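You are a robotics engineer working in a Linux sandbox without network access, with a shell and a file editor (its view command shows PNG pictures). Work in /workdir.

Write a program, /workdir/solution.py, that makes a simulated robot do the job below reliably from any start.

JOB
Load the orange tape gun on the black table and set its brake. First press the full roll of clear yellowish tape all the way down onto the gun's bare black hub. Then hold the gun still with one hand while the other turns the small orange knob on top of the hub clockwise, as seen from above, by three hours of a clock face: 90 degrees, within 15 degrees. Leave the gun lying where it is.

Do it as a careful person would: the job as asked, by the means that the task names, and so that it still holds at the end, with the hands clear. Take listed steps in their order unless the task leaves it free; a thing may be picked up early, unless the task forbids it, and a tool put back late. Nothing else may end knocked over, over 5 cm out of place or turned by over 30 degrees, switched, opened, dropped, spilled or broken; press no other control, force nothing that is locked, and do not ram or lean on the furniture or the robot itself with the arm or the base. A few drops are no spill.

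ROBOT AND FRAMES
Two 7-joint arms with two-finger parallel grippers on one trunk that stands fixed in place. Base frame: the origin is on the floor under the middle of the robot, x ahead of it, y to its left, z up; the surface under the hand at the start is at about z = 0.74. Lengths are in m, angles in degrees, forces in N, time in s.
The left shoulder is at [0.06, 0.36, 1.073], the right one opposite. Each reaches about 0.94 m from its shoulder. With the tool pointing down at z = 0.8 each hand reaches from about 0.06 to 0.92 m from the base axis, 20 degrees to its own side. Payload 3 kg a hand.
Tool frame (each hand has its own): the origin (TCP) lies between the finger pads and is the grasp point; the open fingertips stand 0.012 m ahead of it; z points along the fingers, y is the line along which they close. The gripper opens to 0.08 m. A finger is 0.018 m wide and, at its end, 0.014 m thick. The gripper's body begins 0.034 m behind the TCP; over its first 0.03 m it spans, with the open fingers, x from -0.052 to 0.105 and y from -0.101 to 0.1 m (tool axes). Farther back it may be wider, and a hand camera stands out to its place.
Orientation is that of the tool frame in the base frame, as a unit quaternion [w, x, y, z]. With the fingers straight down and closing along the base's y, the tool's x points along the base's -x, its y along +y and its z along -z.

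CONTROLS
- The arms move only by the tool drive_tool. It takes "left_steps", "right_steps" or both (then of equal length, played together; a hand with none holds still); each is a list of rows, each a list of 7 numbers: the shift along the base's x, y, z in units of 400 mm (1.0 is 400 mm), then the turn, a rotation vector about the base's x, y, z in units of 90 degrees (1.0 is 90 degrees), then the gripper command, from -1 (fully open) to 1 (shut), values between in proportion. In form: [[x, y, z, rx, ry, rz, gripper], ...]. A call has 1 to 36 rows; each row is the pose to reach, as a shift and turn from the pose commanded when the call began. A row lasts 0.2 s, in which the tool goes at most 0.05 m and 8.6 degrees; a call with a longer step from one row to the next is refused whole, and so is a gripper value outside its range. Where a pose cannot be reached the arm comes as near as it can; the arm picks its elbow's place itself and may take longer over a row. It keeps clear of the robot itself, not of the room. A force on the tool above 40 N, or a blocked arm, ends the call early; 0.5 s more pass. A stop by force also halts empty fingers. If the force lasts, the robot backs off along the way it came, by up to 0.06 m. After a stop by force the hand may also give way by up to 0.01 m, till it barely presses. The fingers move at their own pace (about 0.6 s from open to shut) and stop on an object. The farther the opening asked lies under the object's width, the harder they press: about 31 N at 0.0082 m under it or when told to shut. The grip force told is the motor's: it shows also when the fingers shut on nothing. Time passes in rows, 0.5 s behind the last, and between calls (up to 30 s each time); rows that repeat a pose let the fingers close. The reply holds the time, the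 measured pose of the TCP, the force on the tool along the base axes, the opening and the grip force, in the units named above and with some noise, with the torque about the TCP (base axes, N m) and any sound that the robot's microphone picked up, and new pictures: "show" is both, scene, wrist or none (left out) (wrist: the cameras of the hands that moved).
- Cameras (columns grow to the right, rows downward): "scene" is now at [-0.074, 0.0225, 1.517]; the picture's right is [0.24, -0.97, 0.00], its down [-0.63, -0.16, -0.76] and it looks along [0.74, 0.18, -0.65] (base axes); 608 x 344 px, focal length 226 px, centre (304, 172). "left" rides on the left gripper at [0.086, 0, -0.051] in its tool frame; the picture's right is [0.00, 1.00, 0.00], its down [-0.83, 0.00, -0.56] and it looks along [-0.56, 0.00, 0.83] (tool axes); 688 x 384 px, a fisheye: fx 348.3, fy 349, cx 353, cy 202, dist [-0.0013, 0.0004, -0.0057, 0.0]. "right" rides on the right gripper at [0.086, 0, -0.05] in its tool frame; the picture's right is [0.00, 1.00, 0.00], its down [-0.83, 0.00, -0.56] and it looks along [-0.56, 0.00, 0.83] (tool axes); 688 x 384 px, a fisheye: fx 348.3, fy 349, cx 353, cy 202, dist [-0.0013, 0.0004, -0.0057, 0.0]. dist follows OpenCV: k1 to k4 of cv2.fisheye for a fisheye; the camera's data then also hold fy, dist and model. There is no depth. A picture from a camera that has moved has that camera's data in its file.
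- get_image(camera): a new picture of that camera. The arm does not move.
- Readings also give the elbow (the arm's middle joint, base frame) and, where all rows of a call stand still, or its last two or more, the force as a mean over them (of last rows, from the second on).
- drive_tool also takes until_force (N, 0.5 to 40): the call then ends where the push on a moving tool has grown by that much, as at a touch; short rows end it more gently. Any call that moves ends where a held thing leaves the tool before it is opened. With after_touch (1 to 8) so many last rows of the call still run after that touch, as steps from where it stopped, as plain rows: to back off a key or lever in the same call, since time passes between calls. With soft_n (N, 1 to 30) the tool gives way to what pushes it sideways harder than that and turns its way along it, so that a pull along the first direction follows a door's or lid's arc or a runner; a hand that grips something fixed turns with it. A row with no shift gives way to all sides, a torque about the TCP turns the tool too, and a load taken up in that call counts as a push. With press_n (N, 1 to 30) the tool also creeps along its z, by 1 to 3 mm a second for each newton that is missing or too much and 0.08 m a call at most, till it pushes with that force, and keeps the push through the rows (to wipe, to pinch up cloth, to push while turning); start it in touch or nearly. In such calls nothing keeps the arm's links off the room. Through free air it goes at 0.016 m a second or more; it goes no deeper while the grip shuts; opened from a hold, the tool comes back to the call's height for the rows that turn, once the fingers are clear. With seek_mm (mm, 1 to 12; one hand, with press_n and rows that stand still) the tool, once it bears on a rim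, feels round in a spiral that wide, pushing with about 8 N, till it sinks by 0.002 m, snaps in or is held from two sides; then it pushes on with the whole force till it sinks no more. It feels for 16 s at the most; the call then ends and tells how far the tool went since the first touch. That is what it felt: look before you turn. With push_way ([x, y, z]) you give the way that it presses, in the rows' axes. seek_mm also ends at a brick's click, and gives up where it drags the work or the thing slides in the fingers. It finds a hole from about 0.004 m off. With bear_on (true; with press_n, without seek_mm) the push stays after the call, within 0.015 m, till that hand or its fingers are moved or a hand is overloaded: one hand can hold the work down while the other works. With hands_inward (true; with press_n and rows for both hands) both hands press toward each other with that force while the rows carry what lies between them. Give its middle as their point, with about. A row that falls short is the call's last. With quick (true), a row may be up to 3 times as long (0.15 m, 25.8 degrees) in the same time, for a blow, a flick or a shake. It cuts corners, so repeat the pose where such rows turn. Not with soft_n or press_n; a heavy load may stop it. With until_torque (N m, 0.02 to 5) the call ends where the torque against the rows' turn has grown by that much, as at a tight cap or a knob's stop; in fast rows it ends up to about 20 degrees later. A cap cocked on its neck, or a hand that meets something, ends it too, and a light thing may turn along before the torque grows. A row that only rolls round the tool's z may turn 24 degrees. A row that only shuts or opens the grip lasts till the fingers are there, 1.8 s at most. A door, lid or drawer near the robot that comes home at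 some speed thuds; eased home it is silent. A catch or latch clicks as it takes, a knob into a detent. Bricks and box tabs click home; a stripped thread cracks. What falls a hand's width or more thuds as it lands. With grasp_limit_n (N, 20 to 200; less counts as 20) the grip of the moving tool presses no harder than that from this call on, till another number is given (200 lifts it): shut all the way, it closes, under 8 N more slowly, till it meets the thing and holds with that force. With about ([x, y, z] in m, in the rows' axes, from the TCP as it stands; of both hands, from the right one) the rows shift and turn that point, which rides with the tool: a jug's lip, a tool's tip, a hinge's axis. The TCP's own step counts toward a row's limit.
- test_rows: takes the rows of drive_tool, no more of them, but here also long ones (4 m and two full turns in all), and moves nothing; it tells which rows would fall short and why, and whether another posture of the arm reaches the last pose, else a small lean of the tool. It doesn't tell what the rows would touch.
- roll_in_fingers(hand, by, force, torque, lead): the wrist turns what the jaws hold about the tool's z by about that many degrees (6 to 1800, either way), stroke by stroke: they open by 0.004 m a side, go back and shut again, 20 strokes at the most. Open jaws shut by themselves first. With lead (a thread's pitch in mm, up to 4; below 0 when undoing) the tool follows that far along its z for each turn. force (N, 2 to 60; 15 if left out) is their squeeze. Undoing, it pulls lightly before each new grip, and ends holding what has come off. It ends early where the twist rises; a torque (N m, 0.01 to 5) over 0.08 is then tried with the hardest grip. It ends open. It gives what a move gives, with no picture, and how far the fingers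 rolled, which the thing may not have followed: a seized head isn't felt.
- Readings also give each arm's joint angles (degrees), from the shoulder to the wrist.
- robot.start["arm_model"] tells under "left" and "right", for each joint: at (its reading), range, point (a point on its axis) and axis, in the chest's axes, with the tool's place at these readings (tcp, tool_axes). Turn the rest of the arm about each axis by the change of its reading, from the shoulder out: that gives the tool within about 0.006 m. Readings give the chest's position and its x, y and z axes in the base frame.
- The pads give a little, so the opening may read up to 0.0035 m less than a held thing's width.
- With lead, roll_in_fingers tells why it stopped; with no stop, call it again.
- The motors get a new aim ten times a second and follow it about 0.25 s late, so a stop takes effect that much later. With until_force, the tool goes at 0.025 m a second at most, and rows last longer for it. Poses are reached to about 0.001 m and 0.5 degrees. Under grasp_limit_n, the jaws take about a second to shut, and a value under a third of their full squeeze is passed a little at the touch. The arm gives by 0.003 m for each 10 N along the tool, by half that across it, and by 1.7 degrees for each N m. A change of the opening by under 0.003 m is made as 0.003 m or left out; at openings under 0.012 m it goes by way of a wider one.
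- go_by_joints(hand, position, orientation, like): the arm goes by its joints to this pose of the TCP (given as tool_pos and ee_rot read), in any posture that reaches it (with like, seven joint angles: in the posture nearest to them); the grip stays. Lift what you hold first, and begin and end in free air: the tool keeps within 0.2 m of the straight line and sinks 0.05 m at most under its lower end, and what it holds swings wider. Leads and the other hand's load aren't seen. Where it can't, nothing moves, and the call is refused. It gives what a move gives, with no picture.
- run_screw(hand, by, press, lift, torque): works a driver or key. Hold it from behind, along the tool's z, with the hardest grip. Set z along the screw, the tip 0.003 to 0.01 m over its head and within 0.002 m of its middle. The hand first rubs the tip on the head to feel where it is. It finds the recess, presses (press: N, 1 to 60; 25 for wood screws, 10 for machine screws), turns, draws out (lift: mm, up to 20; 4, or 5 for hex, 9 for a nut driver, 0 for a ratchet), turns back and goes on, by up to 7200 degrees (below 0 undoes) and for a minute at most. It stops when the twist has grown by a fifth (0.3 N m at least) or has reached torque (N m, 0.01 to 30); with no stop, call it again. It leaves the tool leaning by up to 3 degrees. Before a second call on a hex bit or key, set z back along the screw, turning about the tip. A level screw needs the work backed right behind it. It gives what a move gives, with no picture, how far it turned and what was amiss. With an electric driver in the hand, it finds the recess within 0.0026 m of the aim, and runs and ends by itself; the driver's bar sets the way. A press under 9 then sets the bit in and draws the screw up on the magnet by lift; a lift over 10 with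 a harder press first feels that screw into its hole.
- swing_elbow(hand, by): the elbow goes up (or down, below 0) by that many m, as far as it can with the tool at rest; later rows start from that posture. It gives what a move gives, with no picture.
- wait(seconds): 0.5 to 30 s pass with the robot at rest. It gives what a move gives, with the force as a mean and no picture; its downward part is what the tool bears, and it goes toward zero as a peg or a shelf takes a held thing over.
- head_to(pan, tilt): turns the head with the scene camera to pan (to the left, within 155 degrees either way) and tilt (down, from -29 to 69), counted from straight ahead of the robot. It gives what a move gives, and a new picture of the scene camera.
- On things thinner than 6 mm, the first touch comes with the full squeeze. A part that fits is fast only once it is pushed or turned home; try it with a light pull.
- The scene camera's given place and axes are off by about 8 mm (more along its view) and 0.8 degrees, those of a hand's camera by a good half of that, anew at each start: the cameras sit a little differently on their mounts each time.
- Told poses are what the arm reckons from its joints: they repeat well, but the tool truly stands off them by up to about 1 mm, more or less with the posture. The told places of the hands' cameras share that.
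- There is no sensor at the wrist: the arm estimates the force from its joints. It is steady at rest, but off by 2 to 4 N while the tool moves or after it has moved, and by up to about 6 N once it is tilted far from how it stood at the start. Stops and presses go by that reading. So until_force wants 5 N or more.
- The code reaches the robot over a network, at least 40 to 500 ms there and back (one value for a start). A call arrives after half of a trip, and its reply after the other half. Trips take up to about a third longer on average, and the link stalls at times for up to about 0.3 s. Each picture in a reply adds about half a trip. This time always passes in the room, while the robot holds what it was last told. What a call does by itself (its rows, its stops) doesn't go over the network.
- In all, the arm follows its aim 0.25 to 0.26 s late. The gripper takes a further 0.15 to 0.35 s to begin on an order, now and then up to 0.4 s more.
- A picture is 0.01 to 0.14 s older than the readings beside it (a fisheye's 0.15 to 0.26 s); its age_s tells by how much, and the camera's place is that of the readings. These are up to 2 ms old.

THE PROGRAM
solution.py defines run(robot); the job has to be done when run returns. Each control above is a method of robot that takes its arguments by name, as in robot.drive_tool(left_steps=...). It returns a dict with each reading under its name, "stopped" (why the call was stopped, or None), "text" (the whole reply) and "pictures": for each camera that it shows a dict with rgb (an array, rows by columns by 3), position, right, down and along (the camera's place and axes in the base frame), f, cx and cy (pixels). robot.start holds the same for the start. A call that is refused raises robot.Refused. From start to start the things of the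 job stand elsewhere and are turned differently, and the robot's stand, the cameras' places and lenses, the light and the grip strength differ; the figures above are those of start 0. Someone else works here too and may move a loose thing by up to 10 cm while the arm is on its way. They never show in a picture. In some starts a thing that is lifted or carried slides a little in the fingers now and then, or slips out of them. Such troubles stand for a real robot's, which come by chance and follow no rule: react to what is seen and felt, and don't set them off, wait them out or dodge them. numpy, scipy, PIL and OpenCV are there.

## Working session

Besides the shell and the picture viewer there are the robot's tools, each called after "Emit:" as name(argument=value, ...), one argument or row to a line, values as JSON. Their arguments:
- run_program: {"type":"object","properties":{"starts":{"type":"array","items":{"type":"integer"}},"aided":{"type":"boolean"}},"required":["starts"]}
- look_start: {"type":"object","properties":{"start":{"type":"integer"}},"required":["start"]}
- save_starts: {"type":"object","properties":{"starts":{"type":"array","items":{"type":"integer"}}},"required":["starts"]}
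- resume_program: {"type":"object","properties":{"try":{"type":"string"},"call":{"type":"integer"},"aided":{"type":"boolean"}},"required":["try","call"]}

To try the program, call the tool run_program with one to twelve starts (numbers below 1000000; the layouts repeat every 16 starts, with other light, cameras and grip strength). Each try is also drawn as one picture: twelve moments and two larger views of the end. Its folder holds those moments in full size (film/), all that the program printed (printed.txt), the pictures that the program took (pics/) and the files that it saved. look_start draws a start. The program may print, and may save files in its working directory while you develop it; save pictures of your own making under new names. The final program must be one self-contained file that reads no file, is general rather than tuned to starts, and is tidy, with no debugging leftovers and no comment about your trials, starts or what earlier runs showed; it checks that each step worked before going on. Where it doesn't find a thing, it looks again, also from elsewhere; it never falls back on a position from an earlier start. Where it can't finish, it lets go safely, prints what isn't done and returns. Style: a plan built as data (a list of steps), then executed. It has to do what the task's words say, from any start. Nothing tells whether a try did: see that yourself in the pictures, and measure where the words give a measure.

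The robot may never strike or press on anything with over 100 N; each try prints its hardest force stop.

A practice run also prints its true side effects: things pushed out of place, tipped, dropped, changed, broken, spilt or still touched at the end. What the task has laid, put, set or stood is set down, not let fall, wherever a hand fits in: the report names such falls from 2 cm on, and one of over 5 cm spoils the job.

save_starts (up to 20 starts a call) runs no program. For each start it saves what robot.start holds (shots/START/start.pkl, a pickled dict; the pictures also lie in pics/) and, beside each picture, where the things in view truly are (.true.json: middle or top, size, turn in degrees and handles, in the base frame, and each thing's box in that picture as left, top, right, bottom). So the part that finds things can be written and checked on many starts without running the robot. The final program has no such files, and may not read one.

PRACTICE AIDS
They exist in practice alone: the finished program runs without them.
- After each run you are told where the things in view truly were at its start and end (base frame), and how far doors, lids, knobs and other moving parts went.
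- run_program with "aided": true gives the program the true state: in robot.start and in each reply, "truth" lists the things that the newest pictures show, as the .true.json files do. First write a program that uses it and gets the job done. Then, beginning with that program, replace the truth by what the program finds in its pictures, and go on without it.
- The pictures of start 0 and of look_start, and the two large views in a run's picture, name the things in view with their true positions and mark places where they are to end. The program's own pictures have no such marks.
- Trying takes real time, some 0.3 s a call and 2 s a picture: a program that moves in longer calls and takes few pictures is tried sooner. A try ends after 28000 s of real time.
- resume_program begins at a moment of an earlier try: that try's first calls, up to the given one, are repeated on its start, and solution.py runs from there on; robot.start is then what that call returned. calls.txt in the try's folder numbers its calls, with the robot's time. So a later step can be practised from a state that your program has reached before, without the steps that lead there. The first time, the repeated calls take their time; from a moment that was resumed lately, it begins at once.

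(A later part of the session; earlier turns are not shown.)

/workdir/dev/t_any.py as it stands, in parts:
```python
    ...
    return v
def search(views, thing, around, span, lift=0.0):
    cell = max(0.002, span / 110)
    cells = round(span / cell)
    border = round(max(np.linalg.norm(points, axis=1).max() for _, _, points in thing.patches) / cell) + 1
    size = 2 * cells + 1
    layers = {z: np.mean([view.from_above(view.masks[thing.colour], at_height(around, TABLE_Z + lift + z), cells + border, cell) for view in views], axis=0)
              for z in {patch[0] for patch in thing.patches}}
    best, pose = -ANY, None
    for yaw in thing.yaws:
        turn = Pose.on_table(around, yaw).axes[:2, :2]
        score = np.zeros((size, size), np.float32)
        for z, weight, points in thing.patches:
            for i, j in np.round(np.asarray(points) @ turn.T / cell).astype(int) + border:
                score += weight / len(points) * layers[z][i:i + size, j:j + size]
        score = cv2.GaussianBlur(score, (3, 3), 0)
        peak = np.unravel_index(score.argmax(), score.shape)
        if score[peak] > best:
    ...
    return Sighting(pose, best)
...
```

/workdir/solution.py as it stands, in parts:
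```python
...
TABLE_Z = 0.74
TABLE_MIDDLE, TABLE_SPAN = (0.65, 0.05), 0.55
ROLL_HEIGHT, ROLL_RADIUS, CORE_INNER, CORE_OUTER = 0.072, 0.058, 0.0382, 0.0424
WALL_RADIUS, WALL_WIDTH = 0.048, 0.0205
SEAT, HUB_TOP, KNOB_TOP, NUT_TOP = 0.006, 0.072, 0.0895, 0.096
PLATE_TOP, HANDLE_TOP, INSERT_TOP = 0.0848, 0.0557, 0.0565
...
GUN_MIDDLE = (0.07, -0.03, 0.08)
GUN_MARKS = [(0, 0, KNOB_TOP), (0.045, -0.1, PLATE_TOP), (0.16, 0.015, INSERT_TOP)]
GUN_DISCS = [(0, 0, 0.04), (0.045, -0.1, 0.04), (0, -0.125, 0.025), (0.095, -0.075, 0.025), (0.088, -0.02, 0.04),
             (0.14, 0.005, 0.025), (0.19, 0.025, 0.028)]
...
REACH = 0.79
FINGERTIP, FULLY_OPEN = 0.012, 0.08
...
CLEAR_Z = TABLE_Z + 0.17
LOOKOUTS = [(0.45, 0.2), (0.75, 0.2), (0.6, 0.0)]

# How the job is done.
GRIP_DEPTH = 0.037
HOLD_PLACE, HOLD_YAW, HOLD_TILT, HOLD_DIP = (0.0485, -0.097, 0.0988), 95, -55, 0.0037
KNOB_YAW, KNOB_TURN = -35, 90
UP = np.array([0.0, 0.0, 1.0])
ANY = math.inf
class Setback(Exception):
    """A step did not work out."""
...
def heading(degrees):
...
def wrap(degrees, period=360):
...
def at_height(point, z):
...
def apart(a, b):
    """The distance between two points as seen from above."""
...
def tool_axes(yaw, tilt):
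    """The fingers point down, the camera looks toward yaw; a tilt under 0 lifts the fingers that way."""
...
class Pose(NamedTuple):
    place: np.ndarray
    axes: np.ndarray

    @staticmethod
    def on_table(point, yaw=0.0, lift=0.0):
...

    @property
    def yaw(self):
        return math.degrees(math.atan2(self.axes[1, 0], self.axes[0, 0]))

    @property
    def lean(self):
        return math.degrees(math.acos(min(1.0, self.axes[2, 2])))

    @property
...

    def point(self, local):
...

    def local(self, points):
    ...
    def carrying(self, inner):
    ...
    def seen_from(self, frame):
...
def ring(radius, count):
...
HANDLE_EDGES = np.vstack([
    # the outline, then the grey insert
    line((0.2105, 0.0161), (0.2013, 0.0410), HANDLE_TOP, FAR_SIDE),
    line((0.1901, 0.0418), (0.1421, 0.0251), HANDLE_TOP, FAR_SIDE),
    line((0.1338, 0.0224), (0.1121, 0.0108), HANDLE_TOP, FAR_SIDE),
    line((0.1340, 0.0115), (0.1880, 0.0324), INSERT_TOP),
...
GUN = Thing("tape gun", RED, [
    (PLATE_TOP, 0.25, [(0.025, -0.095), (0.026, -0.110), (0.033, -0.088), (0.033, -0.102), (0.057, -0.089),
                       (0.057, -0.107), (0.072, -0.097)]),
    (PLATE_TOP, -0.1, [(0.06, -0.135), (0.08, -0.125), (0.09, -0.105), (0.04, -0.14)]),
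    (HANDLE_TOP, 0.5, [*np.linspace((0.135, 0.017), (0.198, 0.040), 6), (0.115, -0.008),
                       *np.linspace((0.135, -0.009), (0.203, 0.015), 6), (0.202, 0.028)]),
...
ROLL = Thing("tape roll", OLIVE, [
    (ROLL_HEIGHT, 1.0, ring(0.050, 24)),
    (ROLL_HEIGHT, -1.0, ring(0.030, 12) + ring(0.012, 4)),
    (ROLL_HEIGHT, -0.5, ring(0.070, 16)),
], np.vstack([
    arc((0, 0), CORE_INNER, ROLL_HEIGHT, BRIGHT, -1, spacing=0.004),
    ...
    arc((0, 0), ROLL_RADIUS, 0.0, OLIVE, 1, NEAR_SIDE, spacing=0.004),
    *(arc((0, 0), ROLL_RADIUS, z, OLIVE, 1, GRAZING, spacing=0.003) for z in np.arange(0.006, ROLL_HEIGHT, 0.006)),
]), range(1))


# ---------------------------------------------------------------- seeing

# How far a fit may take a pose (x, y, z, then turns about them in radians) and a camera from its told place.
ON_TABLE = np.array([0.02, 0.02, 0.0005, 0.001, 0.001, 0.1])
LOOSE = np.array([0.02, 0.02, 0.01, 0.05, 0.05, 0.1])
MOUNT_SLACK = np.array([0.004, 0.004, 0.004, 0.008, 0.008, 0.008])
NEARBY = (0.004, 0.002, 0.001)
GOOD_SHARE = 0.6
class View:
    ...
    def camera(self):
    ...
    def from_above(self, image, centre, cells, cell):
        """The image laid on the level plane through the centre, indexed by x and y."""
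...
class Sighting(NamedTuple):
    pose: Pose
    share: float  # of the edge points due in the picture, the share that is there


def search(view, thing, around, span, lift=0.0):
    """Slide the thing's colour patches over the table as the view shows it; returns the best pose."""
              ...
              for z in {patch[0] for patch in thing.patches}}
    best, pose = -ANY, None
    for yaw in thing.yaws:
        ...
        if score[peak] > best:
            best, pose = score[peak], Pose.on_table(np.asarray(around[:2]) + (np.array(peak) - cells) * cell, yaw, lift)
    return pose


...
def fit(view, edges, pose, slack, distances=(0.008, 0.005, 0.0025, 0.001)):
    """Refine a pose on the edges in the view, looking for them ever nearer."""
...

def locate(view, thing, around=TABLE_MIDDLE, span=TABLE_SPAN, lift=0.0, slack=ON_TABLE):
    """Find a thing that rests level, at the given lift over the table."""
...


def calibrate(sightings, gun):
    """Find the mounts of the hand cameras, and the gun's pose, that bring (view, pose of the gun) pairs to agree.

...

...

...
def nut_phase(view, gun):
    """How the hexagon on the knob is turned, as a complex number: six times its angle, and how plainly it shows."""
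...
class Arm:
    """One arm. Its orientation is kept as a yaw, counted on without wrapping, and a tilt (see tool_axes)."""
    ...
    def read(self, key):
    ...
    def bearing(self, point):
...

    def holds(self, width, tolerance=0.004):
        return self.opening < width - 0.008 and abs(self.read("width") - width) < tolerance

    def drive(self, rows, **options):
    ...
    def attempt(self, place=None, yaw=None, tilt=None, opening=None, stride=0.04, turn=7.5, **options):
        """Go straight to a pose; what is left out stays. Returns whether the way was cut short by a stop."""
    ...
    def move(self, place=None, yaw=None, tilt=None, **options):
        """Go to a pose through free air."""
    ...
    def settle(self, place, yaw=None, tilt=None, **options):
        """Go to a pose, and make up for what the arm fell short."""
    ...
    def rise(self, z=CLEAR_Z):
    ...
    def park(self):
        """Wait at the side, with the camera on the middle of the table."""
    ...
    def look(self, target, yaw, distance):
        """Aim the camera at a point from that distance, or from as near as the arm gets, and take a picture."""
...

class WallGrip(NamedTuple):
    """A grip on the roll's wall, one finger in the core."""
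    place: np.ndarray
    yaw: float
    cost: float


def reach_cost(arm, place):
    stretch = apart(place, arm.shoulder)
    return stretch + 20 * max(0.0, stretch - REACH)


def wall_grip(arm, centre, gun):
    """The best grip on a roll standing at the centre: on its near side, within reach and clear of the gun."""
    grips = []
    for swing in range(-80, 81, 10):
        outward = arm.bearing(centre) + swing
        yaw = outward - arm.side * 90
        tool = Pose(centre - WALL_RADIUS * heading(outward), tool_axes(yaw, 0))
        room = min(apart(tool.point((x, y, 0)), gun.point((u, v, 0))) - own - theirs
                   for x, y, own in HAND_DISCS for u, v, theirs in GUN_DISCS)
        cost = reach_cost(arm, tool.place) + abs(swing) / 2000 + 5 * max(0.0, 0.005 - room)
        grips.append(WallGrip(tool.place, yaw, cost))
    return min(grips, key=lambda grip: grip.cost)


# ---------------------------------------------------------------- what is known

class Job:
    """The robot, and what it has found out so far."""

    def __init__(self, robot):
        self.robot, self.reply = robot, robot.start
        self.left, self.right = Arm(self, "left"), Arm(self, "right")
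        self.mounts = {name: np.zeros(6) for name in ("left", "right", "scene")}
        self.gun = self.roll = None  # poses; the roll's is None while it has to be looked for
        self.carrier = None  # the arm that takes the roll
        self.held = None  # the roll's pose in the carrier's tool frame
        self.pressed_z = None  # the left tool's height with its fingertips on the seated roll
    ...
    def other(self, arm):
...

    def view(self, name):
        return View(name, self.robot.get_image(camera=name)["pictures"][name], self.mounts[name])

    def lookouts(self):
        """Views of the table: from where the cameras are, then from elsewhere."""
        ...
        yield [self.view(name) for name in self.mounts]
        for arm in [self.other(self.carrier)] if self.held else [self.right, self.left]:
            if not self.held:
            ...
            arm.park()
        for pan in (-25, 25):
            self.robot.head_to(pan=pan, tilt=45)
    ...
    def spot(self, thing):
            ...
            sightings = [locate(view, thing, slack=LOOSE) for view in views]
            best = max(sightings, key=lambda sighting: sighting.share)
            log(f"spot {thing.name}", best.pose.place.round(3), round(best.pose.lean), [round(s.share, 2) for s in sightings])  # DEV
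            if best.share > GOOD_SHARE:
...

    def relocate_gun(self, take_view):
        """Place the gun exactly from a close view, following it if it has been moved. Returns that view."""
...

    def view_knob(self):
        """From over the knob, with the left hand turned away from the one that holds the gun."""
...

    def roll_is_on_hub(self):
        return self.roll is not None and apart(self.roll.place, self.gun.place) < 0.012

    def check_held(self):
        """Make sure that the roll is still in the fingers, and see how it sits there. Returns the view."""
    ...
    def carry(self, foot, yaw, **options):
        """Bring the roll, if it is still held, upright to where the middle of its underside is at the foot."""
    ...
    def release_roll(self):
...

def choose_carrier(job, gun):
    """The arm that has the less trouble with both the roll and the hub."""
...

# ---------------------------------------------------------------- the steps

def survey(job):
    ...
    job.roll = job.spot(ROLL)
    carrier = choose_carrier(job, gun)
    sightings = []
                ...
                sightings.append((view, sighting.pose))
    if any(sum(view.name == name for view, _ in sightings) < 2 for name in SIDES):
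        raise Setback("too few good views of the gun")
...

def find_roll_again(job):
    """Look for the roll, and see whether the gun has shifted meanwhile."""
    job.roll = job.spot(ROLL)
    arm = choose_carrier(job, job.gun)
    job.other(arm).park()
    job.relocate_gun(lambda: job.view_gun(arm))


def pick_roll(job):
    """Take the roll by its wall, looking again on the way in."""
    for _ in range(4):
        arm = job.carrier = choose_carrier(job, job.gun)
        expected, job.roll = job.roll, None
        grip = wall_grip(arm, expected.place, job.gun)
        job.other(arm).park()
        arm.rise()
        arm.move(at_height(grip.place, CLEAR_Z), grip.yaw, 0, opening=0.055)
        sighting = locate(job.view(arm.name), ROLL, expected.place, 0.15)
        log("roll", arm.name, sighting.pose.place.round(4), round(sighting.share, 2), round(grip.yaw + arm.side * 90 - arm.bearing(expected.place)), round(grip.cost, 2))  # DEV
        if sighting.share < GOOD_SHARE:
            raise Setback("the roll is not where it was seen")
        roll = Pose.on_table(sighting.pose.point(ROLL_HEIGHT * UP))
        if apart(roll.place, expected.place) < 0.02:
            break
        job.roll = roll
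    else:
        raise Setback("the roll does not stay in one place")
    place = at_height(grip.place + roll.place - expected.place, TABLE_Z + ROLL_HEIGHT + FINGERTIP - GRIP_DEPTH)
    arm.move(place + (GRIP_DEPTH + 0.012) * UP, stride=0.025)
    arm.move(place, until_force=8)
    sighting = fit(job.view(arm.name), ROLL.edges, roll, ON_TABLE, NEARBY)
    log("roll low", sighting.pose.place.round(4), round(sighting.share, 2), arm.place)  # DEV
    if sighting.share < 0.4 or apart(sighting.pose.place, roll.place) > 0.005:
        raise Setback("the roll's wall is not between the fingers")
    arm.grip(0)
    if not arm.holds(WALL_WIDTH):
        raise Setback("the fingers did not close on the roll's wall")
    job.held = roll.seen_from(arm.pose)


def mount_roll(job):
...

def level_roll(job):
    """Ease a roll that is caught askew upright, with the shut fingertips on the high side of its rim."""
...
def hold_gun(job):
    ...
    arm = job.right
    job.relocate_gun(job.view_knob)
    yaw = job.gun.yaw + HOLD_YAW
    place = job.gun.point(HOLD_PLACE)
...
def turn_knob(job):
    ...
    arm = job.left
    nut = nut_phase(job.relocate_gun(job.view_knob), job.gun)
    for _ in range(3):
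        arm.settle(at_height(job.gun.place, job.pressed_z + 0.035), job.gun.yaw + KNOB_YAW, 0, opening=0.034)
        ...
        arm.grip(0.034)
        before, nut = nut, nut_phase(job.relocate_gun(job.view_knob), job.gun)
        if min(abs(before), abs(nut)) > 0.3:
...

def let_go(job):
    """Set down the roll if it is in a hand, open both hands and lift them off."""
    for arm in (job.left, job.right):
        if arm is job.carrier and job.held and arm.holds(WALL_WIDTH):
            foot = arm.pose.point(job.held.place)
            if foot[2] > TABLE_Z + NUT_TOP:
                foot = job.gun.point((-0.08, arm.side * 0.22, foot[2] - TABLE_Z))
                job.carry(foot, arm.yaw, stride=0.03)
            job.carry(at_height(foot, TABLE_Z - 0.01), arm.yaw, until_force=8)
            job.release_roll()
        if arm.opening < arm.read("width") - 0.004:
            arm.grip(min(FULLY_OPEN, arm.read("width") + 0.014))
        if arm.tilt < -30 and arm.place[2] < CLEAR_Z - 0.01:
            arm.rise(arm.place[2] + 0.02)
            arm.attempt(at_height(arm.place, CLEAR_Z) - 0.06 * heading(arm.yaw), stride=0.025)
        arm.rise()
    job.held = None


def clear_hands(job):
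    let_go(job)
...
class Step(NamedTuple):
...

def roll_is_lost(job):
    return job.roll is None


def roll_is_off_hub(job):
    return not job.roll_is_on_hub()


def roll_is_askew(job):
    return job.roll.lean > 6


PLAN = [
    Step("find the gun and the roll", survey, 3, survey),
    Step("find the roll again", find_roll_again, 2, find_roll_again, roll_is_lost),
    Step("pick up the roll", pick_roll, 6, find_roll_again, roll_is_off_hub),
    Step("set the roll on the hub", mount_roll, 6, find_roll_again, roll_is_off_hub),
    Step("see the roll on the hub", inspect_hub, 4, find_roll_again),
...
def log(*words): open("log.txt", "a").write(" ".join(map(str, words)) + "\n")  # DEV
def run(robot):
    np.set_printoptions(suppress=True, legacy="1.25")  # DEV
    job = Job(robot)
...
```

```bash
cd /workdir && python3 - <<'EOF'
s = open('solution.py').read()
def between(a, b, new):
    global s
    i = s.index(a); j = s.index(b, i)
    s = s[:i] + new + s[j:]
def swap(a, b):
    global s
    assert s.count(a) == 1, (s.count(a), a)
    s = s.replace(a, b)

swap('''LOOKOUTS = [(0.45, 0.2), (0.75, 0.2), (0.6, 0.0)]
''', '''LOOKOUTS = [(0.45, 0.2), (0.75, 0.2), (0.6, 0.0)]
SURVEY_VIEWS = [(70, 0.21), (0, 0.3), (-70, 0.21), (-35, 0.24), (35, 0.24)]
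''')
swap('''GRIP_DEPTH = 0.037
''', '''GRIP_DEPTH, CARRY_HEIGHT = 0.037, NUT_TOP + 0.03
''')

swap('''for z in np.arange(0.006, ROLL_HEIGHT, 0.006)),
]), range(1))
''', '''for z in np.arange(0.006, ROLL_HEIGHT, 0.006)),
]), range(1))

# The roll whichever way it lies, as a lump of colour round its middle, and the ways in which it may rest:
# the height of its middle, its lean, and in how many directions that lean is tried.
LUMP = ROLL._replace(patches=[(0, 1.0, ring(0.06, 24) + ring(0.045, 24) + ring(0.03, 12)),
                              (0, -1.5, ring(0.09, 24) + ring(0.11, 24))])
RESTS = [(0.04, 0, 1), (0.08, 0, 1), (0.12, 0, 1), (ROLL_RADIUS, 90, 18), (0.1, 25, 8), (0.06, 25, 6), (0.09, 55, 10)]
''')
swap('''MOUNT_SLACK =''', '''FREE = np.array([0.03, 0.03, 0.03, 0.3, 0.3, 0.1])
MOUNT_SLACK =''')

swap('''    share: float  # of the edge points due in the picture, the share that is there
''', '''    share: float  # of what is due in the picture, the share that is there


def best_of(*sightings):
    return max(sightings, key=lambda sighting: sighting.share)
''')
between('def search(', '    best, pose = -ANY', '''def search(views, thing, around, span, lift=0.0):
    """Slide the thing's colour patches over the table as the views show it."""
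    def layer(z):
        centre = at_height(around, TABLE_Z + lift + z)
        return np.mean([view.from_above(view.masks[thing.colour], centre, cells + border, cell) for view in views], axis=0)

    cell = max(0.002, span / 110)
    cells = round(span / cell)
    border = round(max(np.linalg.norm(points, axis=1).max() for _, _, points in thing.patches) / cell) + 1
    size = 2 * cells + 1
    layers = {z: layer(z) for z in {patch[0] for patch in thing.patches}}
''')
swap('''(np.array(peak) - cells) * cell, yaw, lift)
    return pose
''', '''(np.array(peak) - cells) * cell, yaw, lift)
    return Sighting(pose, best)
''')
between('def locate(', 'def calibrate(', '''def locate(view, thing, around=TABLE_MIDDLE, span=TABLE_SPAN, slack=ON_TABLE):
    """Find a thing that rests level on the table."""
    rough = search([view], thing, around, span).pose
    return fit(view, thing.edges, rough, slack, (0.01, 0.008, 0.005, 0.0025, 0.001, 0.001))


def locate_resting_roll(view, around):
    """Find the roll near a place, however it rests there."""
    best = Sighting(None, 0.0)
    for height, lean, count in RESTS:
        middle = search([view], LUMP, around, 0.1, height).pose.place
        for way in np.linspace(0, 360, count, endpoint=False):
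            axes = Rotation.from_euler("ZY", [way, lean], degrees=True).as_matrix()
            pose = Pose(middle - ROLL_HEIGHT / 2 * axes[:, 2], axes)
            if best.share < 0.9 and pose.local(view.camera.place)[2] > ROLL_HEIGHT:
                best = best_of(best, fit(view, ROLL.edges, pose, FREE, np.geomspace(0.025, 0.001, 9)))
    return best


def confirm_roll(view, expected):
    """The roll's pose in a close view: standing on the table within a hand's breadth, or else about as expected."""
    standing = locate(view, ROLL, expected.place, 0.15)
    if standing.share > 0.8:
        return Pose.on_table(standing.pose.point(ROLL_HEIGHT * UP))
    roll, share = best_of(standing, fit(view, ROLL.edges, expected, LOOSE))
    log("confirm", roll.place.round(4), round(roll.lean, 1), round(share, 2), round(standing.share, 2))  # DEV
    if share < GOOD_SHARE:
        raise Setback("the roll is not where it was seen")
    return roll


''')

swap('''    def holds(self, width, tolerance=0.004):
        return self.opening < width - 0.008 and abs(self.read("width") - width) < tolerance
''', '''    @property
    def squeezes(self):
        return self.opening < self.read("width") - 0.005

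    def holds(self, width, tolerance=0.004):
        return self.squeezes and abs(self.read("width") - width) < tolerance
''')

between('class WallGrip(', '# ---------------------------------------------------------------- what is known', '''class WallGrip(NamedTuple):
    """A grip on the roll's wall, with one finger in the core."""
    roll: Pose
    outward: float  # the heading from the wall to the roll's middle
    arm: Arm

    @property
    def yaw(self):
        return self.outward - self.arm.side * 90

    @property
    def tilt(self):
        axis = self.roll.axes[:, 2]
        return np.clip(math.degrees(math.atan2(axis @ heading(self.yaw), axis[2])), -40, 40)

    def place(self, depth):
        """Where the tool is with its fingertips so far past the rim."""
        return self.roll.point((ROLL_HEIGHT + FINGERTIP - depth) * UP) - WALL_RADIUS * heading(self.outward)

    def cost(self, gun):
        """Low for a grip on the near side, within reach, clear of the gun and square to the wall."""
        tool = Pose(self.place(GRIP_DEPTH), tool_axes(self.yaw, self.tilt))
        room = min(apart(tool.point((x, y, 0)), gun.point((u, v, 0))) - own - theirs
                   for x, y, own in HAND_DISCS for u, v, theirs in GUN_DISCS)
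        cramped = max(0.0, 0.005 - room) * (tool.place[2] < TABLE_Z + PLATE_TOP)
        swing = abs(self.outward - self.arm.bearing(self.roll.place))
        crooked = max(0.0, abs(self.roll.axes[:, 2] @ tool.axes[:, 1]) - 0.05)
        return self.arm.reach_cost(tool.place) + swing / 2000 + 5 * cramped + 5 * crooked


def best_grip(arms, roll, gun):
    """The grip that gives the least trouble, both at the roll and at the hub."""
    grips = [WallGrip(roll, arm.bearing(roll.place) + swing, arm) for arm in arms for swing in range(-90, 91, 10)]
    hub = gun.point((-WALL_RADIUS, 0, 0))
    return min(grips, key=lambda grip: (max(grip.cost(gun), grip.arm.reach_cost(hub)), grip.cost(gun)))


''')
swap('''    @property
    def squeezes(self):''', '''    def reach_cost(self, place):
        stretch = apart(place, self.shoulder)
        return stretch + 20 * max(0.0, stretch - REACH)

    @property
    def squeezes(self):''')

swap('''        self.left, self.right = Arm(self, "left"), Arm(self, "right")
''', '''        self.arms = self.left, self.right = Arm(self, "left"), Arm(self, "right")
''')
swap('''    def view(self, name):
''', '''    def take_nearest(self, place):
        """The arm that is nearest to a place, with the other one out of its way."""
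        arm = min(self.arms, key=lambda arm: arm.reach_cost(place))
        self.other(arm).park()
        return arm

    def clearing(self, arm, z):
        """A place over free table beside the gun, on that arm's side."""
        return at_height(self.gun.place + (-0.1, arm.side * 0.27, 0), z)

    def view(self, name):
''')
between('        for arm in [self.other(self.carrier)]', '        for pan in', '''        for arm in self.arms:
            self.other(arm).park()
            for x, y in LOOKOUTS:
                target = np.array([x, arm.side * y, TABLE_Z])
                yield [arm.look(target, arm.bearing(target), 0.5)]
                self.other(arm).park()
            arm.park()
''')
swap('''            best = max(sightings, key=lambda sighting: sighting.share)
            log(f"spot''', '''            best = best_of(*sightings)
            log(f"spot''')
between('    def relocate_gun(', '    def view_knob(', '''    def sight_gun(self, view):
        """Place the gun exactly from a close view. Returns whether that shows it well, and about where it was."""
        sighting = fit(view, GUN.edges, self.gun, ON_TABLE, NEARBY)
        if sighting.share < 0.75:
            sighting = best_of(sighting, locate(view, GUN, self.gun.place, 0.2))
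        log("gun", view.name, sighting.pose.place.round(4), round(sighting.pose.yaw, 2), round(sighting.share, 2))  # DEV
        if sighting.share < GOOD_SHARE:
            return False
        before, self.gun = self.gun, Pose.on_table(sighting.pose.point(HUB_TOP * UP), sighting.pose.yaw)
        return apart(before.place, self.gun.place) < 0.015

    def view_gun(self, arm, swing=-45):
        middle = self.gun.point(GUN_MIDDLE)
        return arm.look(middle, arm.bearing(middle) + arm.side * swing, 0.24)

    def relocate_gun(self, arm):
        """Look at the gun from one side after another till it is placed exactly. Returns the last view."""
        for swing in (-45, 10, -90, -20, 45):
            view = self.view_gun(arm, swing)
            if self.sight_gun(view):
                return view
        raise Setback("the gun cannot be placed exactly")

''')
between('    def roll_is_on_hub(self):', '    def check_held(self):', '')
between('def choose_carrier(', '# ---------------------------------------------------------------- the steps', '''def roll_is_lost(job):
    return job.roll is None


def roll_is_on_its_side(job):
    return job.roll.lean > 70


def roll_is_off_hub(job):
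    return roll_is_lost(job) or apart(job.roll.place, job.gun.place) > 0.012 or job.roll.place[2] > TABLE_Z + HUB_TOP


def roll_is_askew(job):
    return job.roll.lean > 6


''')
between('def roll_is_lost(job):\n    return job.roll is None\n\n\ndef roll_is_off_hub', 'PLAN = [', '')

between('    carrier = choose_carrier(job, gun)', '    if any(sum(view.name', '''    carrier = best_grip(job.arms, job.roll, gun).arm
    sightings = []
    for arm in (job.other(carrier), carrier):
        job.other(arm).park()
        wanted = len(sightings) + 3
        for swing, distance in SURVEY_VIEWS:
            middle = gun.point(GUN_MIDDLE)
            view = arm.look(middle, arm.bearing(middle) + arm.side * swing, distance)
            sighting = locate(view, GUN, gun.place, 0.13, LOOSE)
            log("survey", arm.name, swing, sighting.pose.place.round(4), round(sighting.share, 2))  # DEV
            if sighting.share > GOOD_SHARE:
                gun = Pose.on_table(sighting.pose.place, sighting.pose.yaw)
                sightings.append((view, sighting.pose))
            if len(sightings) == wanted:
                break
''')

between('def find_roll_again(job):', 'def level_roll(job):', '''def find_roll_again(job):
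    """Find the roll however it has come to rest, and see whether the gun has shifted meanwhile."""
    for arm in job.arms:
        arm.park()
    for views in job.lookouts():
        lump, share = search(views, LUMP, TABLE_MIDDLE, TABLE_SPAN, ROLL_RADIUS)
        log("lump", lump.place.round(3), round(share, 2))  # DEV
        if share < 0.15:
            continue
        arm = job.take_nearest(lump.place)
        for swing in (-45, 45, 0):
            view = arm.look(lump.place, arm.bearing(lump.place) + arm.side * swing, 0.3)
            roll, share = locate_resting_roll(view, lump.place)
            log("resting", roll.point(0.036 * UP).round(4), round(roll.lean, 1), round(roll.lean_way), round(share, 2))  # DEV
            if share > 0.72:
                job.roll = roll
                job.sight_gun(job.view_gun(job.take_nearest(job.gun.place)))
                return
    raise Setback("the roll is nowhere to be seen")


def stand_roll_up(job):
    """Take a roll that lies on its side by its two faces, lay it down clear of the gun and tip it onto one."""
    roll, job.roll = job.roll, None
    top = roll.point(ROLL_HEIGHT / 2 * UP) + (ROLL_RADIUS - FINGERTIP) * UP
    arm = job.carrier = job.take_nearest(top)
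    easy_yaw = arm.bearing(top) - arm.side * 30
    arm.move(top + 0.07 * UP, easy_yaw + wrap(roll.lean_way + 90 - easy_yaw, 180), 0, opening=FULLY_OPEN)
    arm.settle(top + 0.035 * UP)
    arm.move(top, until_force=6)
    arm.grip(0)
    log("faces", top.round(4), arm.read("width"))  # DEV
    if not arm.holds(ROLL_HEIGHT):
        raise Setback("the fingers did not close on the roll's faces")
    job.held = roll.seen_from(arm.pose)
    arm.move(top + CARRY_HEIGHT * UP, stride=0.025)
    place = job.clearing(arm, TABLE_Z + 2 * ROLL_RADIUS - FINGERTIP)
    arm.move(place + CARRY_HEIGHT * UP, -arm.side * 90, stride=0.03)
    arm.attempt(place - 0.005 * UP, until_force=6)
    job.held = None
    arm.grip(FULLY_OPEN)
    pivot = at_height(place, TABLE_Z) + (ROLL_HEIGHT / 2, 0, 0)
    for angle in (0, 20, 40):
        push = Rotation.from_euler("y", angle, degrees=True).apply((-ROLL_HEIGHT, 0, ROLL_RADIUS + WALL_RADIUS))
        arm.move(pivot + push + (FULLY_OPEN / 2, 0, FINGERTIP), stride=0.01)
    find_roll_again(job)
    if roll_is_on_its_side(job):
        raise Setback("the roll still lies on its side")


def pick_roll(job):
    """Take the roll by its wall, looking again on the way in."""
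    roll, job.roll = job.roll, None
    for _ in range(4):
        grip = best_grip(job.arms, roll, job.gun)
        arm = job.carrier = grip.arm
        job.other(arm).park()
        arm.rise()
        arm.move(grip.place(-0.085), grip.yaw, grip.tilt, opening=0.055)
        roll = confirm_roll(job.view(arm.name), roll)
        log("roll", arm.name, roll.place.round(4), round(roll.lean, 1), round(grip.outward - arm.bearing(grip.roll.place)), round(grip.tilt), round(grip.cost(job.gun), 2))  # DEV
        if apart(roll.place, grip.roll.place) < 0.02 and np.linalg.norm(roll.axes[:, 2] - grip.roll.axes[:, 2]) < 0.1:
            break
    else:
        raise Setback("the roll does not stay in one place")
    grip = grip._replace(roll=roll)
    arm.move(grip.place(-0.012), grip.yaw, grip.tilt, stride=0.025)
    arm.move(grip.place(GRIP_DEPTH), until_force=8)
    sighting = fit(job.view(arm.name), ROLL.edges, roll, ON_TABLE, NEARBY)
    log("roll low", sighting.pose.place.round(4), round(sighting.share, 2), arm.place)  # DEV
    if sighting.share < 0.4 or apart(sighting.pose.place, roll.place) > 0.005:
        raise Setback("the roll's wall is not between the fingers")
    arm.grip(0)
    if not arm.holds(WALL_WIDTH):
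        raise Setback("the fingers did not close on the roll's wall")
    job.held = roll.seen_from(arm.pose)


def mount_roll(job):
    """Carry the roll over the hub and lower it on as far as the finger in its core can go."""
    arm, helper = job.carrier, job.other(job.carrier)
    roll = arm.pose.carrying(job.held)
    way = roll.axes[:, 2] + UP
    lift = TABLE_Z + CARRY_HEIGHT - roll.place[2] + ROLL_RADIUS * math.sin(math.radians(roll.lean))
    arm.attempt(arm.place + lift * way / way[2], stride=0.025)
    for _ in range(4):
        yaw = job.gun.yaw + 8 - arm.side * 90
        job.carry(job.gun.point(CARRY_HEIGHT * UP), yaw, stride=0.03)
        handle = fit(job.check_held(), HANDLE_EDGES, job.gun, ON_TABLE, NEARBY)
        shift = apart(handle.pose.point(GUN_MARKS[-1]), job.gun.point(GUN_MARKS[-1]))
        log("handle", arm.name, (job.gun.local(handle.pose.point(GUN_MARKS[2])) - GUN_MARKS[2]).round(4), round(handle.share, 2))  # DEV
        if handle.share > GOOD_SHARE and shift < 0.005:
            job.carry(job.gun.point((HUB_TOP + 0.012) * UP), yaw, until_force=10)
            job.carry(job.gun.point((HUB_TOP + 0.003 + FINGERTIP - job.held.place[2]) * UP), yaw, until_force=15)
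            foot = job.gun.local(arm.pose.point(job.held.place))
            log("lowered", foot.round(4), arm.place, arm.read("wrist_force"), arm.read("width"))  # DEV
            if foot[2] < HUB_TOP - 0.006 or not arm.holds(WALL_WIDTH):
                job.release_roll()
                return
            job.carry(job.gun.point(CARRY_HEIGHT * UP), yaw, stride=0.02)
        job.carry(job.clearing(arm, TABLE_Z + CARRY_HEIGHT), yaw, stride=0.03)
        job.relocate_gun(helper)
        helper.park()
    raise Setback("the roll does not go onto the hub")


def inspect_hub(job):
    """See that the roll is on the hub, and how it sits there."""
    job.right.park()
    job.roll = None
    roll, share = locate_resting_roll(job.relocate_gun(job.left), job.gun.place)
    log("on hub", roll.place.round(4), round(roll.lean, 1), round(share, 2))  # DEV
    job.roll = roll if share > GOOD_SHARE else None
    if roll_is_off_hub(job):
        raise Setback("the roll is not on the hub")


''')

swap('''    job.relocate_gun(job.view_knob)
    yaw = job.gun.yaw + HOLD_YAW''', '''    if not job.sight_gun(job.view_knob()):
        job.relocate_gun(job.left)
        job.view_knob()
    yaw = job.gun.yaw + HOLD_YAW''')
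swap('''    nut = nut_phase(job.relocate_gun(job.view_knob), job.gun)
''', '''    nut = job.sight_nut()
''')
swap('''nut, nut_phase(job.relocate_gun(job.view_knob), job.gun)''', '''nut, job.sight_nut()''')
swap('''    def check_held(self):''', '''    def sight_nut(self):
        view = self.view_knob()
        self.sight_gun(view)
        return nut_phase(view, self.gun)

    def check_held(self):''')

between('def let_go(job):', 'def clear_hands(job):', '''def let_go(job):
    """Set down the roll if it is in a hand, open both hands and lift them off."""
    for arm in job.arms:
        if arm is job.carrier and job.held and arm.squeezes:
            if arm.pose.point(job.held.place)[2] > TABLE_Z + NUT_TOP:
                arm.attempt(job.clearing(arm, arm.place[2]), stride=0.03)
            arm.attempt(at_height(arm.place, TABLE_Z + 0.03), until_force=8)
        if arm.squeezes:
            arm.grip(min(FULLY_OPEN, arm.read("width") + 0.014))
        if arm.tilt < -45 and arm.place[2] < CLEAR_Z - 0.01:
            arm.rise(arm.place[2] + 0.02)
            arm.attempt(at_height(arm.place, CLEAR_Z) - 0.06 * heading(arm.yaw), stride=0.025)
        arm.rise(CLEAR_Z + 0.05)
    job.held = None


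''')
swap('''    Step("pick up the roll",''', '''    Step("stand the roll up", stand_roll_up, 4, find_roll_again, roll_is_on_its_side),
    Step("pick up the roll",''')
open('solution.py', 'w').write(s)
EOF
python3 -m pyflakes solution.py 2>/dev/null || python3 -c "import solution"; grep -n "choose_carrier\|wall_grip\|roll_is_on_hub\|relocate_gun" solution.py
```

```text
620:    def relocate_gun(self, arm):
818:        job.relocate_gun(helper)
827:    roll, share = locate_resting_roll(job.relocate_gun(job.left), job.gun.place)
872:        job.relocate_gun(job.left)
```

```bash
cd /workdir && python3 - <<'EOF'
s = open('solution.py').read()
def swap(a, b):
    global s
    assert s.count(a) == 1, (s.count(a), a)
    s = s.replace(a, b)
swap('''            self.other(arm).park()
            for x, y in LOOKOUTS:
                target = np.array([x, arm.side * y, TABLE_Z])
                yield [arm.look(target, arm.bearing(target), 0.5)]
                self.other(arm).park()
''', '''            for x, y in LOOKOUTS:
                self.other(arm).park()
                target = np.array([x, arm.side * y, TABLE_Z])
                yield [arm.look(target, arm.bearing(target), 0.5)]
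''')
swap('''    arm.attempt(arm.place + lift * way / way[2], stride=0.025)
''', '''    arm.attempt(arm.place + lift * way / way[2], stride=0.025)
    drop_test(job)  # DEV
''')
swap('''def run(robot):
''', '''def drop_test(job):  # DEV
    if "truth" not in job.robot.start or hasattr(job, "dropped"): return  # DEV
    job.dropped = True; arm = job.carrier  # DEV
    rng = np.random.default_rng(int(np.asarray(job.robot.start["pictures"]["scene"]["rgb"]).sum()))  # DEV
    goal = job.gun.point((NUT_TOP + 0.008) * UP); way = goal - arm.pose.point(job.held.place); way[2] = 0  # DEV
    short = rng.uniform(0.015, 0.14); log("DROP", short)  # DEV
    job.carry(goal - short * way / np.linalg.norm(way), job.gun.yaw + 8 - arm.side * 90, stride=0.03)  # DEV
    arm.grip(WALL_WIDTH + 0.006)  # DEV
    job.held = None; raise Setback("test drop")  # DEV
def run(robot):
''')
open('solution.py', 'w').write(s)
EOF
python3 -c "import solution"
```

```text
(no output)
```

Emit:
run_program(
  starts=[0,5,7,8,9,11],
  aided=true,
)

```text
start 0: the program ran to its end; ended at 143 s after 80 calls; force stops 0; side effects: none; picture: runs/017_start0/film.png
truly, at the start (base frame, m): clear tape roll middle [0.812, -0.285, 0.776], turned -54.0 degrees; orange tape gun hub top [0.647, 0.122, 0.746], turned -90.0 degrees; orange tape gun middle [0.737, 0.084, 0.782], turned -90.0 degrees; orange gun brake knob middle [0.647, 0.122, 0.823], turned to 0.0 degrees (shut 0.0, open 180.0); orange gun wiper middle [0.646, 0.003, 0.782], turned to 0.0 degrees (shut -20.0, open 50.0); orange gun hub spring middle [0.665, 0.153, 0.778], slid to -0.0 (shut 0.0, open 0.004); orange gun hub middle [0.647, 0.121, 0.777], turned to -0.0 degrees (shut 0.0, open 360.0); clear tape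 end middle [0.776, -0.24, 0.776], turned to 0.0 degrees (shut 0.0, open 140.0); orange gun roller middle [0.711, 0.024, 0.782], turned to -0.0 degrees (shut 0.0, open 360.0); eighth clear tape length middle [0.795, -0.23, 0.776], turned to 0.0 degrees (shut 0.0, open 140.0); orange gun tape guide middle [0.738, 0.042, 0.786], turned to -0.2 degrees (shut 0.0, open 38.0); seventh clear tape length middle [0.816, -0.228, 0.776], turned to 0.0 degrees (shut 0.0, open 140.0); sixth clear tape length middle [0.837, -0.233, 0.776], turned to 0.0 degrees (shut 0.0, open 140.0)
truly, at the end (base frame, m): clear tape roll middle [0.648, 0.123, 0.782], turned -29.0 degrees; orange tape gun middle [0.738, 0.085, 0.782], turned -89.0 degrees; orange gun brake knob middle [0.647, 0.122, 0.823], turned to 89.4 degrees (shut 0.0, open 180.0)
truly, parts that move: orange gun brake knob turns from 0 (shut) to 180 (open) degrees: 0 at the start, 0 to 89.4 on the way, 89.4 at the end; orange gun wiper turns from -20 (shut) to 50 (open) degrees: 0 at the start, 0 to 0 on the way, 0 at the end; orange gun hub spring slides from 0 (shut) to 4 (open) mm: -0 at the start, -0 to 2.4 on the way, 1.6 at the end; orange gun hub turns from 0 (shut) to 360 (open) degrees: -0 at the start, -0.2 to 0.9 on the way, 0.8 at the end; clear tape end turns from 0 (shut) to 140 (open) degrees: 0 at the start, 0 to 0 on the way, 0 at the end; orange gun roller turns from 0 (shut) to 360 (open) degrees: -0 at the start, -0.1 to -0 on the way, -0.1 at the end; eighth clear tape length turns from 0 (shut) to 140 (open) degrees: 0 at the start, 0 to 0 on the way, -0 at the end; orange gun tape guide turns from 0 (shut) to 38 (open) degrees: -0.2 at the start, -0.2 to -0.2 on the way, -0.2 at the end
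Could not set the roll on the hub: test drop.
The roll is seated and the brake is set.

start 5: the program ran to its end; ended at 169 s after 84 calls; force stops 0; side effects: none; picture: runs/017_start5/film.png
truly, at the start (base frame, m): clear tape roll middle [0.731, -0.245, 0.776], turned -60.0 degrees; orange tape gun hub top [0.597, 0.122, 0.746], turned -90.0 degrees; orange tape gun middle [0.687, 0.084, 0.782], turned -90.0 degrees; orange gun brake knob middle [0.597, 0.122, 0.823], turned to 0.0 degrees (shut 0.0, open 180.0); clear tape end middle [0.7, -0.196, 0.776], turned to 0.0 degrees (shut 0.0, open 140.0); eighth clear tape length middle [0.72, -0.189, 0.776], turned to 0.0 degrees (shut 0.0, open 140.0); orange gun hub spring middle [0.615, 0.153, 0.778], slid to -0.0 (shut 0.0, open 0.004); orange gun hub middle [0.597, 0.121, 0.777], turned to -0.0 degrees (shut 0.0, open 360.0); orange gun wiper middle [0.596, 0.004, 0.782], turned to 0.0 degrees (shut -20.0, open 50.0); orange gun roller middle [0.661, 0.024, 0.782], turned to -0.0 degrees (shut 0.0, open 360.0); orange gun tape guide middle [0.688, 0.042, 0.786], turned to -0.2 degrees (shut 0.0, open 38.0)
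truly, at the end (base frame, m): clear tape roll middle [0.594, 0.122, 0.782], turned 93.0 degrees; orange tape gun middle [0.684, 0.084, 0.782], turned -89.0 degrees; orange gun brake knob middle [0.594, 0.121, 0.823], turned to 90.2 degrees (shut 0.0, open 180.0)
truly, parts that move: orange gun brake knob turns from 0 (shut) to 180 (open) degrees: 0 at the start, 0 to 90.2 on the way, 90.2 at the end; clear tape end turns from 0 (shut) to 140 (open) degrees: 0 at the start, 0 to 0 on the way, 0 at the end; eighth clear tape length turns from 0 (shut) to 140 (open) degrees: 0 at the start, 0 to 0 on the way, 0 at the end; orange gun hub spring slides from 0 (shut) to 4 (open) mm: -0 at the start, -0 to 1.8 on the way, 1.6 at the end; orange gun hub turns from 0 (shut) to 360 (open) degrees: -0 at the start, -0 to 2.2 on the way, 2.2 at the end; orange gun wiper turns from -20 (shut) to 50 (open) degrees: 0 at the start, -0.1 to 0.1 on the way, 0 at the end; orange gun roller turns from 0 (shut) to 360 (open) degrees: -0 at the start, -0.1 to -0 on the way, -0.1 at the end; orange gun tape guide turns from 0 (shut) to 38 (open) degrees: -0.2 at the start, -0.2 to -0.2 on the way, -0.2 at the end
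Could not set the roll on the hub: test drop.
The roll is seated and the brake is set.

start 7: the program ran to its end; ended at 206 s after 97 calls; force stops 0; side effects: none; picture: runs/017_start7/film.png
truly, at the start (base frame, m): clear tape roll middle [0.674, -0.091, 0.776], turned -81.0 degrees; orange tape gun hub top [0.747, 0.122, 0.746], turned -90.0 degrees; orange tape gun middle [0.837, 0.084, 0.782], turned -90.0 degrees; orange gun brake knob middle [0.747, 0.122, 0.823], turned to 0.0 degrees (shut 0.0, open 180.0); clear tape end middle [0.662, -0.035, 0.776], turned to 0.0 degrees (shut 0.0, open 140.0); eighth clear tape length middle [0.684, -0.034, 0.776], turned to 0.0 degrees (shut 0.0, open 140.0); seventh clear tape length middle [0.704, -0.042, 0.776], turned to 0.0 degrees (shut 0.0, open 140.0); orange gun wiper middle [0.746, 0.004, 0.782], turned to 0.0 degrees (shut -20.0, open 50.0); orange gun hub spring middle [0.765, 0.153, 0.778], slid to -0.0 (shut 0.0, open 0.004); orange gun roller middle [0.811, 0.024, 0.782], turned to -0.0 degrees (shut 0.0, open 360.0); orange gun hub middle [0.747, 0.121, 0.777], turned to -0.0 degrees (shut 0.0, open 360.0)
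truly, at the end (base frame, m): clear tape roll middle [0.748, 0.124, 0.782], turned -76.0 degrees; orange tape gun middle [0.837, 0.085, 0.782], turned -90.0 degrees; orange gun brake knob middle [0.748, 0.123, 0.823], turned to 89.7 degrees (shut 0.0, open 180.0)
truly, parts that move: orange gun brake knob turns from 0 (shut) to 180 (open) degrees: 0 at the start, 0 to 89.8 on the way, 89.7 at the end; clear tape end turns from 0 (shut) to 140 (open) degrees: 0 at the start, 0 to 0 on the way, 0 at the end; eighth clear tape length turns from 0 (shut) to 140 (open) degrees: 0 at the start, 0 to 0 on the way, 0 at the end; seventh clear tape length turns from 0 (shut) to 140 (open) degrees: 0 at the start, 0 to 0 on the way, 0 at the end; orange gun wiper turns from -20 (shut) to 50 (open) degrees: 0 at the start, 0 to 0.2 on the way, 0 at the end; orange gun hub spring slides from 0 (shut) to 4 (open) mm: -0 at the start, -0 to 2 on the way, 1.6 at the end; orange gun roller turns from 0 (shut) to 360 (open) degrees: -0 at the start, -0.1 to -0 on the way, -0.1 at the end; orange gun hub turns from 0 (shut) to 360 (open) degrees: -0 at the start, -1.1 to -0 on the way, -1.1 at the end
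Could not set the roll on the hub: test drop.
Could not stand the roll up: the right hand was stopped: stopped in row 5 (right hand): the held thing left the tool; the commanded pose is now the measured one.
The roll is seated and the brake is set.

start 8: the program ran to its end; ended at 166 s after 78 calls; force stops 0; side effects: none; picture: runs/017_start8/film.png
truly, at the start (base frame, m): clear tape roll middle [0.497, -0.092, 0.776], turned 34.0 degrees; orange tape gun hub top [0.597, 0.172, 0.746], turned -90.0 degrees; orange tape gun middle [0.687, 0.134, 0.782], turned -90.0 degrees; orange gun brake knob middle [0.597, 0.172, 0.823], turned to 0.0 degrees (shut 0.0, open 180.0); second clear tape length middle [0.52, -0.04, 0.776], turned to -0.0 degrees (shut 0.0, open 140.0); seventh clear tape length middle [0.44, -0.086, 0.776], turned to 0.0 degrees (shut 0.0, open 140.0); third clear tape length middle [0.499, -0.035, 0.776], turned to 0.0 degrees (shut 0.0, open 140.0); sixth clear tape length middle [0.446, -0.065, 0.776], turned to 0.0 degrees (shut 0.0, open 140.0); fourth clear tape length middle [0.478, -0.038, 0.776], turned to 0.0 degrees (shut 0.0, open 140.0); fifth clear tape length middle [0.46, -0.048, 0.776], turned to -0.0 degrees (shut 0.0, open 140.0); orange gun wiper middle [0.596, 0.053, 0.782], turned to 0.0 degrees (shut -20.0, open 50.0); orange gun roller middle [0.661, 0.074, 0.782], turned to -0.0 degrees (shut 0.0, open 360.0); orange gun hub spring middle [0.615, 0.203, 0.778], slid to -0.0 (shut 0.0, open 0.004); orange gun hub middle [0.597, 0.171, 0.777], turned to -0.0 degrees (shut 0.0, open 360.0); orange gun tape guide middle [0.688, 0.092, 0.786], turned to -0.2 degrees (shut 0.0, open 38.0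)
truly, at the end (base frame, m): clear tape roll middle [0.598, 0.173, 0.782], turned -133.0 degrees; orange tape gun middle [0.688, 0.134, 0.782], turned -90.0 degrees; orange gun brake knob middle [0.598, 0.172, 0.823], turned to 89.7 degrees (shut 0.0, open 180.0)
truly, parts that move: orange gun brake knob turns from 0 (shut) to 180 (open) degrees: 0 at the start, 0 to 89.7 on the way, 89.7 at the end; second clear tape length turns from 0 (shut) to 140 (open) degrees: -0 at the start, -0.1 to -0 on the way, -0 at the end; seventh clear tape length turns from 0 (shut) to 140 (open) degrees: 0 at the start, 0 to 0 on the way, -0 at the end; third clear tape length turns from 0 (shut) to 140 (open) degrees: 0 at the start, 0 to 0 on the way, 0 at the end; sixth clear tape length turns from 0 (shut) to 140 (open) degrees: 0 at the start, 0 to 0 on the way, -0 at the end; fourth clear tape length turns from 0 (shut) to 140 (open) degrees: 0 at the start, 0 to 0 on the way, 0 at the end; fifth clear tape length turns from 0 (shut) to 140 (open) degrees: -0 at the start, -0 to -0 on the way, -0 at the end; orange gun wiper turns from -20 (shut) to 50 (open) degrees: 0 at the start, -3.1 to 0.1 on the way, 0 at the end
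Could not set the roll on the hub: test drop.
The roll is seated and the brake is set.

start 9: the program ran to its end; ended at 170 s after 79 calls; force stops 0; side effects: none; picture: runs/017_start9/film.png
truly, at the start (base frame, m): clear tape roll middle [0.471, -0.171, 0.776], turned 134.0 degrees; orange tape gun hub top [0.597, 0.072, 0.746], turned -90.0 degrees; orange tape gun middle [0.687, 0.034, 0.782], turned -90.0 degrees; orange gun brake knob middle [0.597, 0.072, 0.823], turned to 0.0 degrees (shut 0.0, open 180.0); first clear tape length middle [0.424, -0.138, 0.776], turned to -0.0 degrees (shut 0.0, open 140.0); orange gun wiper middle [0.596, -0.047, 0.782], turned to 0.0 degrees (shut -20.0, open 50.0); orange gun roller middle [0.661, -0.026, 0.782], turned to -0.0 degrees (shut 0.0, open 360.0); orange gun hub spring middle [0.615, 0.103, 0.778], slid to -0.0 (shut 0.0, open 0.004); orange gun hub middle [0.597, 0.071, 0.777], turned to -0.0 degrees (shut 0.0, open 360.0); orange gun tape guide middle [0.688, -0.008, 0.786], turned to -0.2 degrees (shut 0.0, open 38.0)
truly, at the end (base frame, m): clear tape roll middle [0.599, 0.07, 0.782], turned 139.0 degrees; orange tape gun middle [0.69, 0.035, 0.782], turned -88.0 degrees; orange gun brake knob middle [0.598, 0.069, 0.823], turned to 89.9 degrees (shut 0.0, open 180.0)
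truly, parts that move: orange gun brake knob turns from 0 (shut) to 180 (open) degrees: 0 at the start, 0 to 89.9 on the way, 89.9 at the end; first clear tape length turns from 0 (shut) to 140 (open) degrees: -0 at the start, -0 to -0 on the way, -0 at the end; orange gun wiper turns from -20 (shut) to 50 (open) degrees: 0 at the start, -6.2 to 0 on the way, -0 at the end; orange gun roller turns from 0 (shut) to 360 (open) degrees: -0 at the start, -0.1 to -0 on the way, -0.1 at the end; orange gun hub spring slides from 0 (shut) to 4 (open) mm: -0 at the start, -0 to 1.9 on the way, 1.6 at the end; orange gun hub turns from 0 (shut) to 360 (open) degrees: -0 at the start, -0.1 to 1.6 on the way, 1.3 at the end; orange gun tape guide turns from 0 (shut) to 38 (open) degrees: -0.2 at the start, -0.2 to -0.2 on the way, -0.2 at the end; clear tape end turns from 0 (shut) to 140 (open) degrees: 0 at the start, 0 to 0 on the way, 0 at the end
Could not set the roll on the hub: test drop.
The roll is seated and the brake is set.

start 11: the program ran to its end; ended at 207 s after 100 calls; force stops 0; side effects: none; picture: runs/017_start11/film.png
truly, at the start (base frame, m): clear tape roll middle [0.57, -0.158, 0.776], turned -95.0 degrees; orange tape gun hub top [0.647, 0.072, 0.746], turned -90.0 degrees; orange tape gun middle [0.737, 0.034, 0.782], turned -90.0 degrees; orange gun brake knob middle [0.647, 0.072, 0.823], turned to 0.0 degrees (shut 0.0, open 180.0); clear tape end middle [0.572, -0.101, 0.776], turned to 0.0 degrees (shut 0.0, open 140.0); seventh clear tape length middle [0.611, -0.118, 0.776], turned to 0.0 degrees (shut 0.0, open 140.0); eighth clear tape length middle [0.593, -0.105, 0.776], turned to 0.0 degrees (shut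 0.0, open 140.0); orange gun wiper middle [0.646, -0.047, 0.782], turned to 0.0 degrees (shut -20.0, open 50.0); orange gun roller middle [0.711, -0.026, 0.782], turned to -0.0 degrees (shut 0.0, open 360.0); orange gun tape guide middle [0.738, -0.008, 0.786], turned to -0.2 degrees (shut 0.0, open 38.0); orange gun hub spring middle [0.665, 0.103, 0.778], slid to -0.0 (shut 0.0, open 0.004); orange gun hub middle [0.647, 0.071, 0.777], turned to -0.0 degrees (shut 0.0, open 360.0)
truly, at the end (base frame, m): clear tape roll middle [0.649, 0.071, 0.782], turned 124.0 degrees; orange tape gun middle [0.739, 0.034, 0.782], turned -89.0 degrees; orange gun brake knob middle [0.649, 0.07, 0.823], turned to 89.7 degrees (shut 0.0, open 180.0)
truly, parts that move: orange gun brake knob turns from 0 (shut) to 180 (open) degrees: 0 at the start, 0 to 89.7 on the way, 89.7 at the end; clear tape end turns from 0 (shut) to 140 (open) degrees: 0 at the start, 0 to 0 on the way, 0 at the end; seventh clear tape length turns from 0 (shut) to 140 (open) degrees: 0 at the start, 0 to 0 on the way, 0 at the end; eighth clear tape length turns from 0 (shut) to 140 (open) degrees: 0 at the start, 0 to 0 on the way, 0 at the end; orange gun wiper turns from -20 (shut) to 50 (open) degrees: 0 at the start, 0 to 0 on the way, -0 at the end; orange gun roller turns from 0 (shut) to 360 (open) degrees: -0 at the start, -0.1 to -0 on the way, -0.1 at the end; orange gun tape guide turns from 0 (shut) to 38 (open) degrees: -0.2 at the start, -0.2 to -0.2 on the way, -0.2 at the end; orange gun hub spring slides from 0 (shut) to 4 (open) mm: -0 at the start, -0 to 2.4 on the way, 2.2 at the end
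Could not set the roll on the hub: test drop.
The roll is seated and the brake is set.
```

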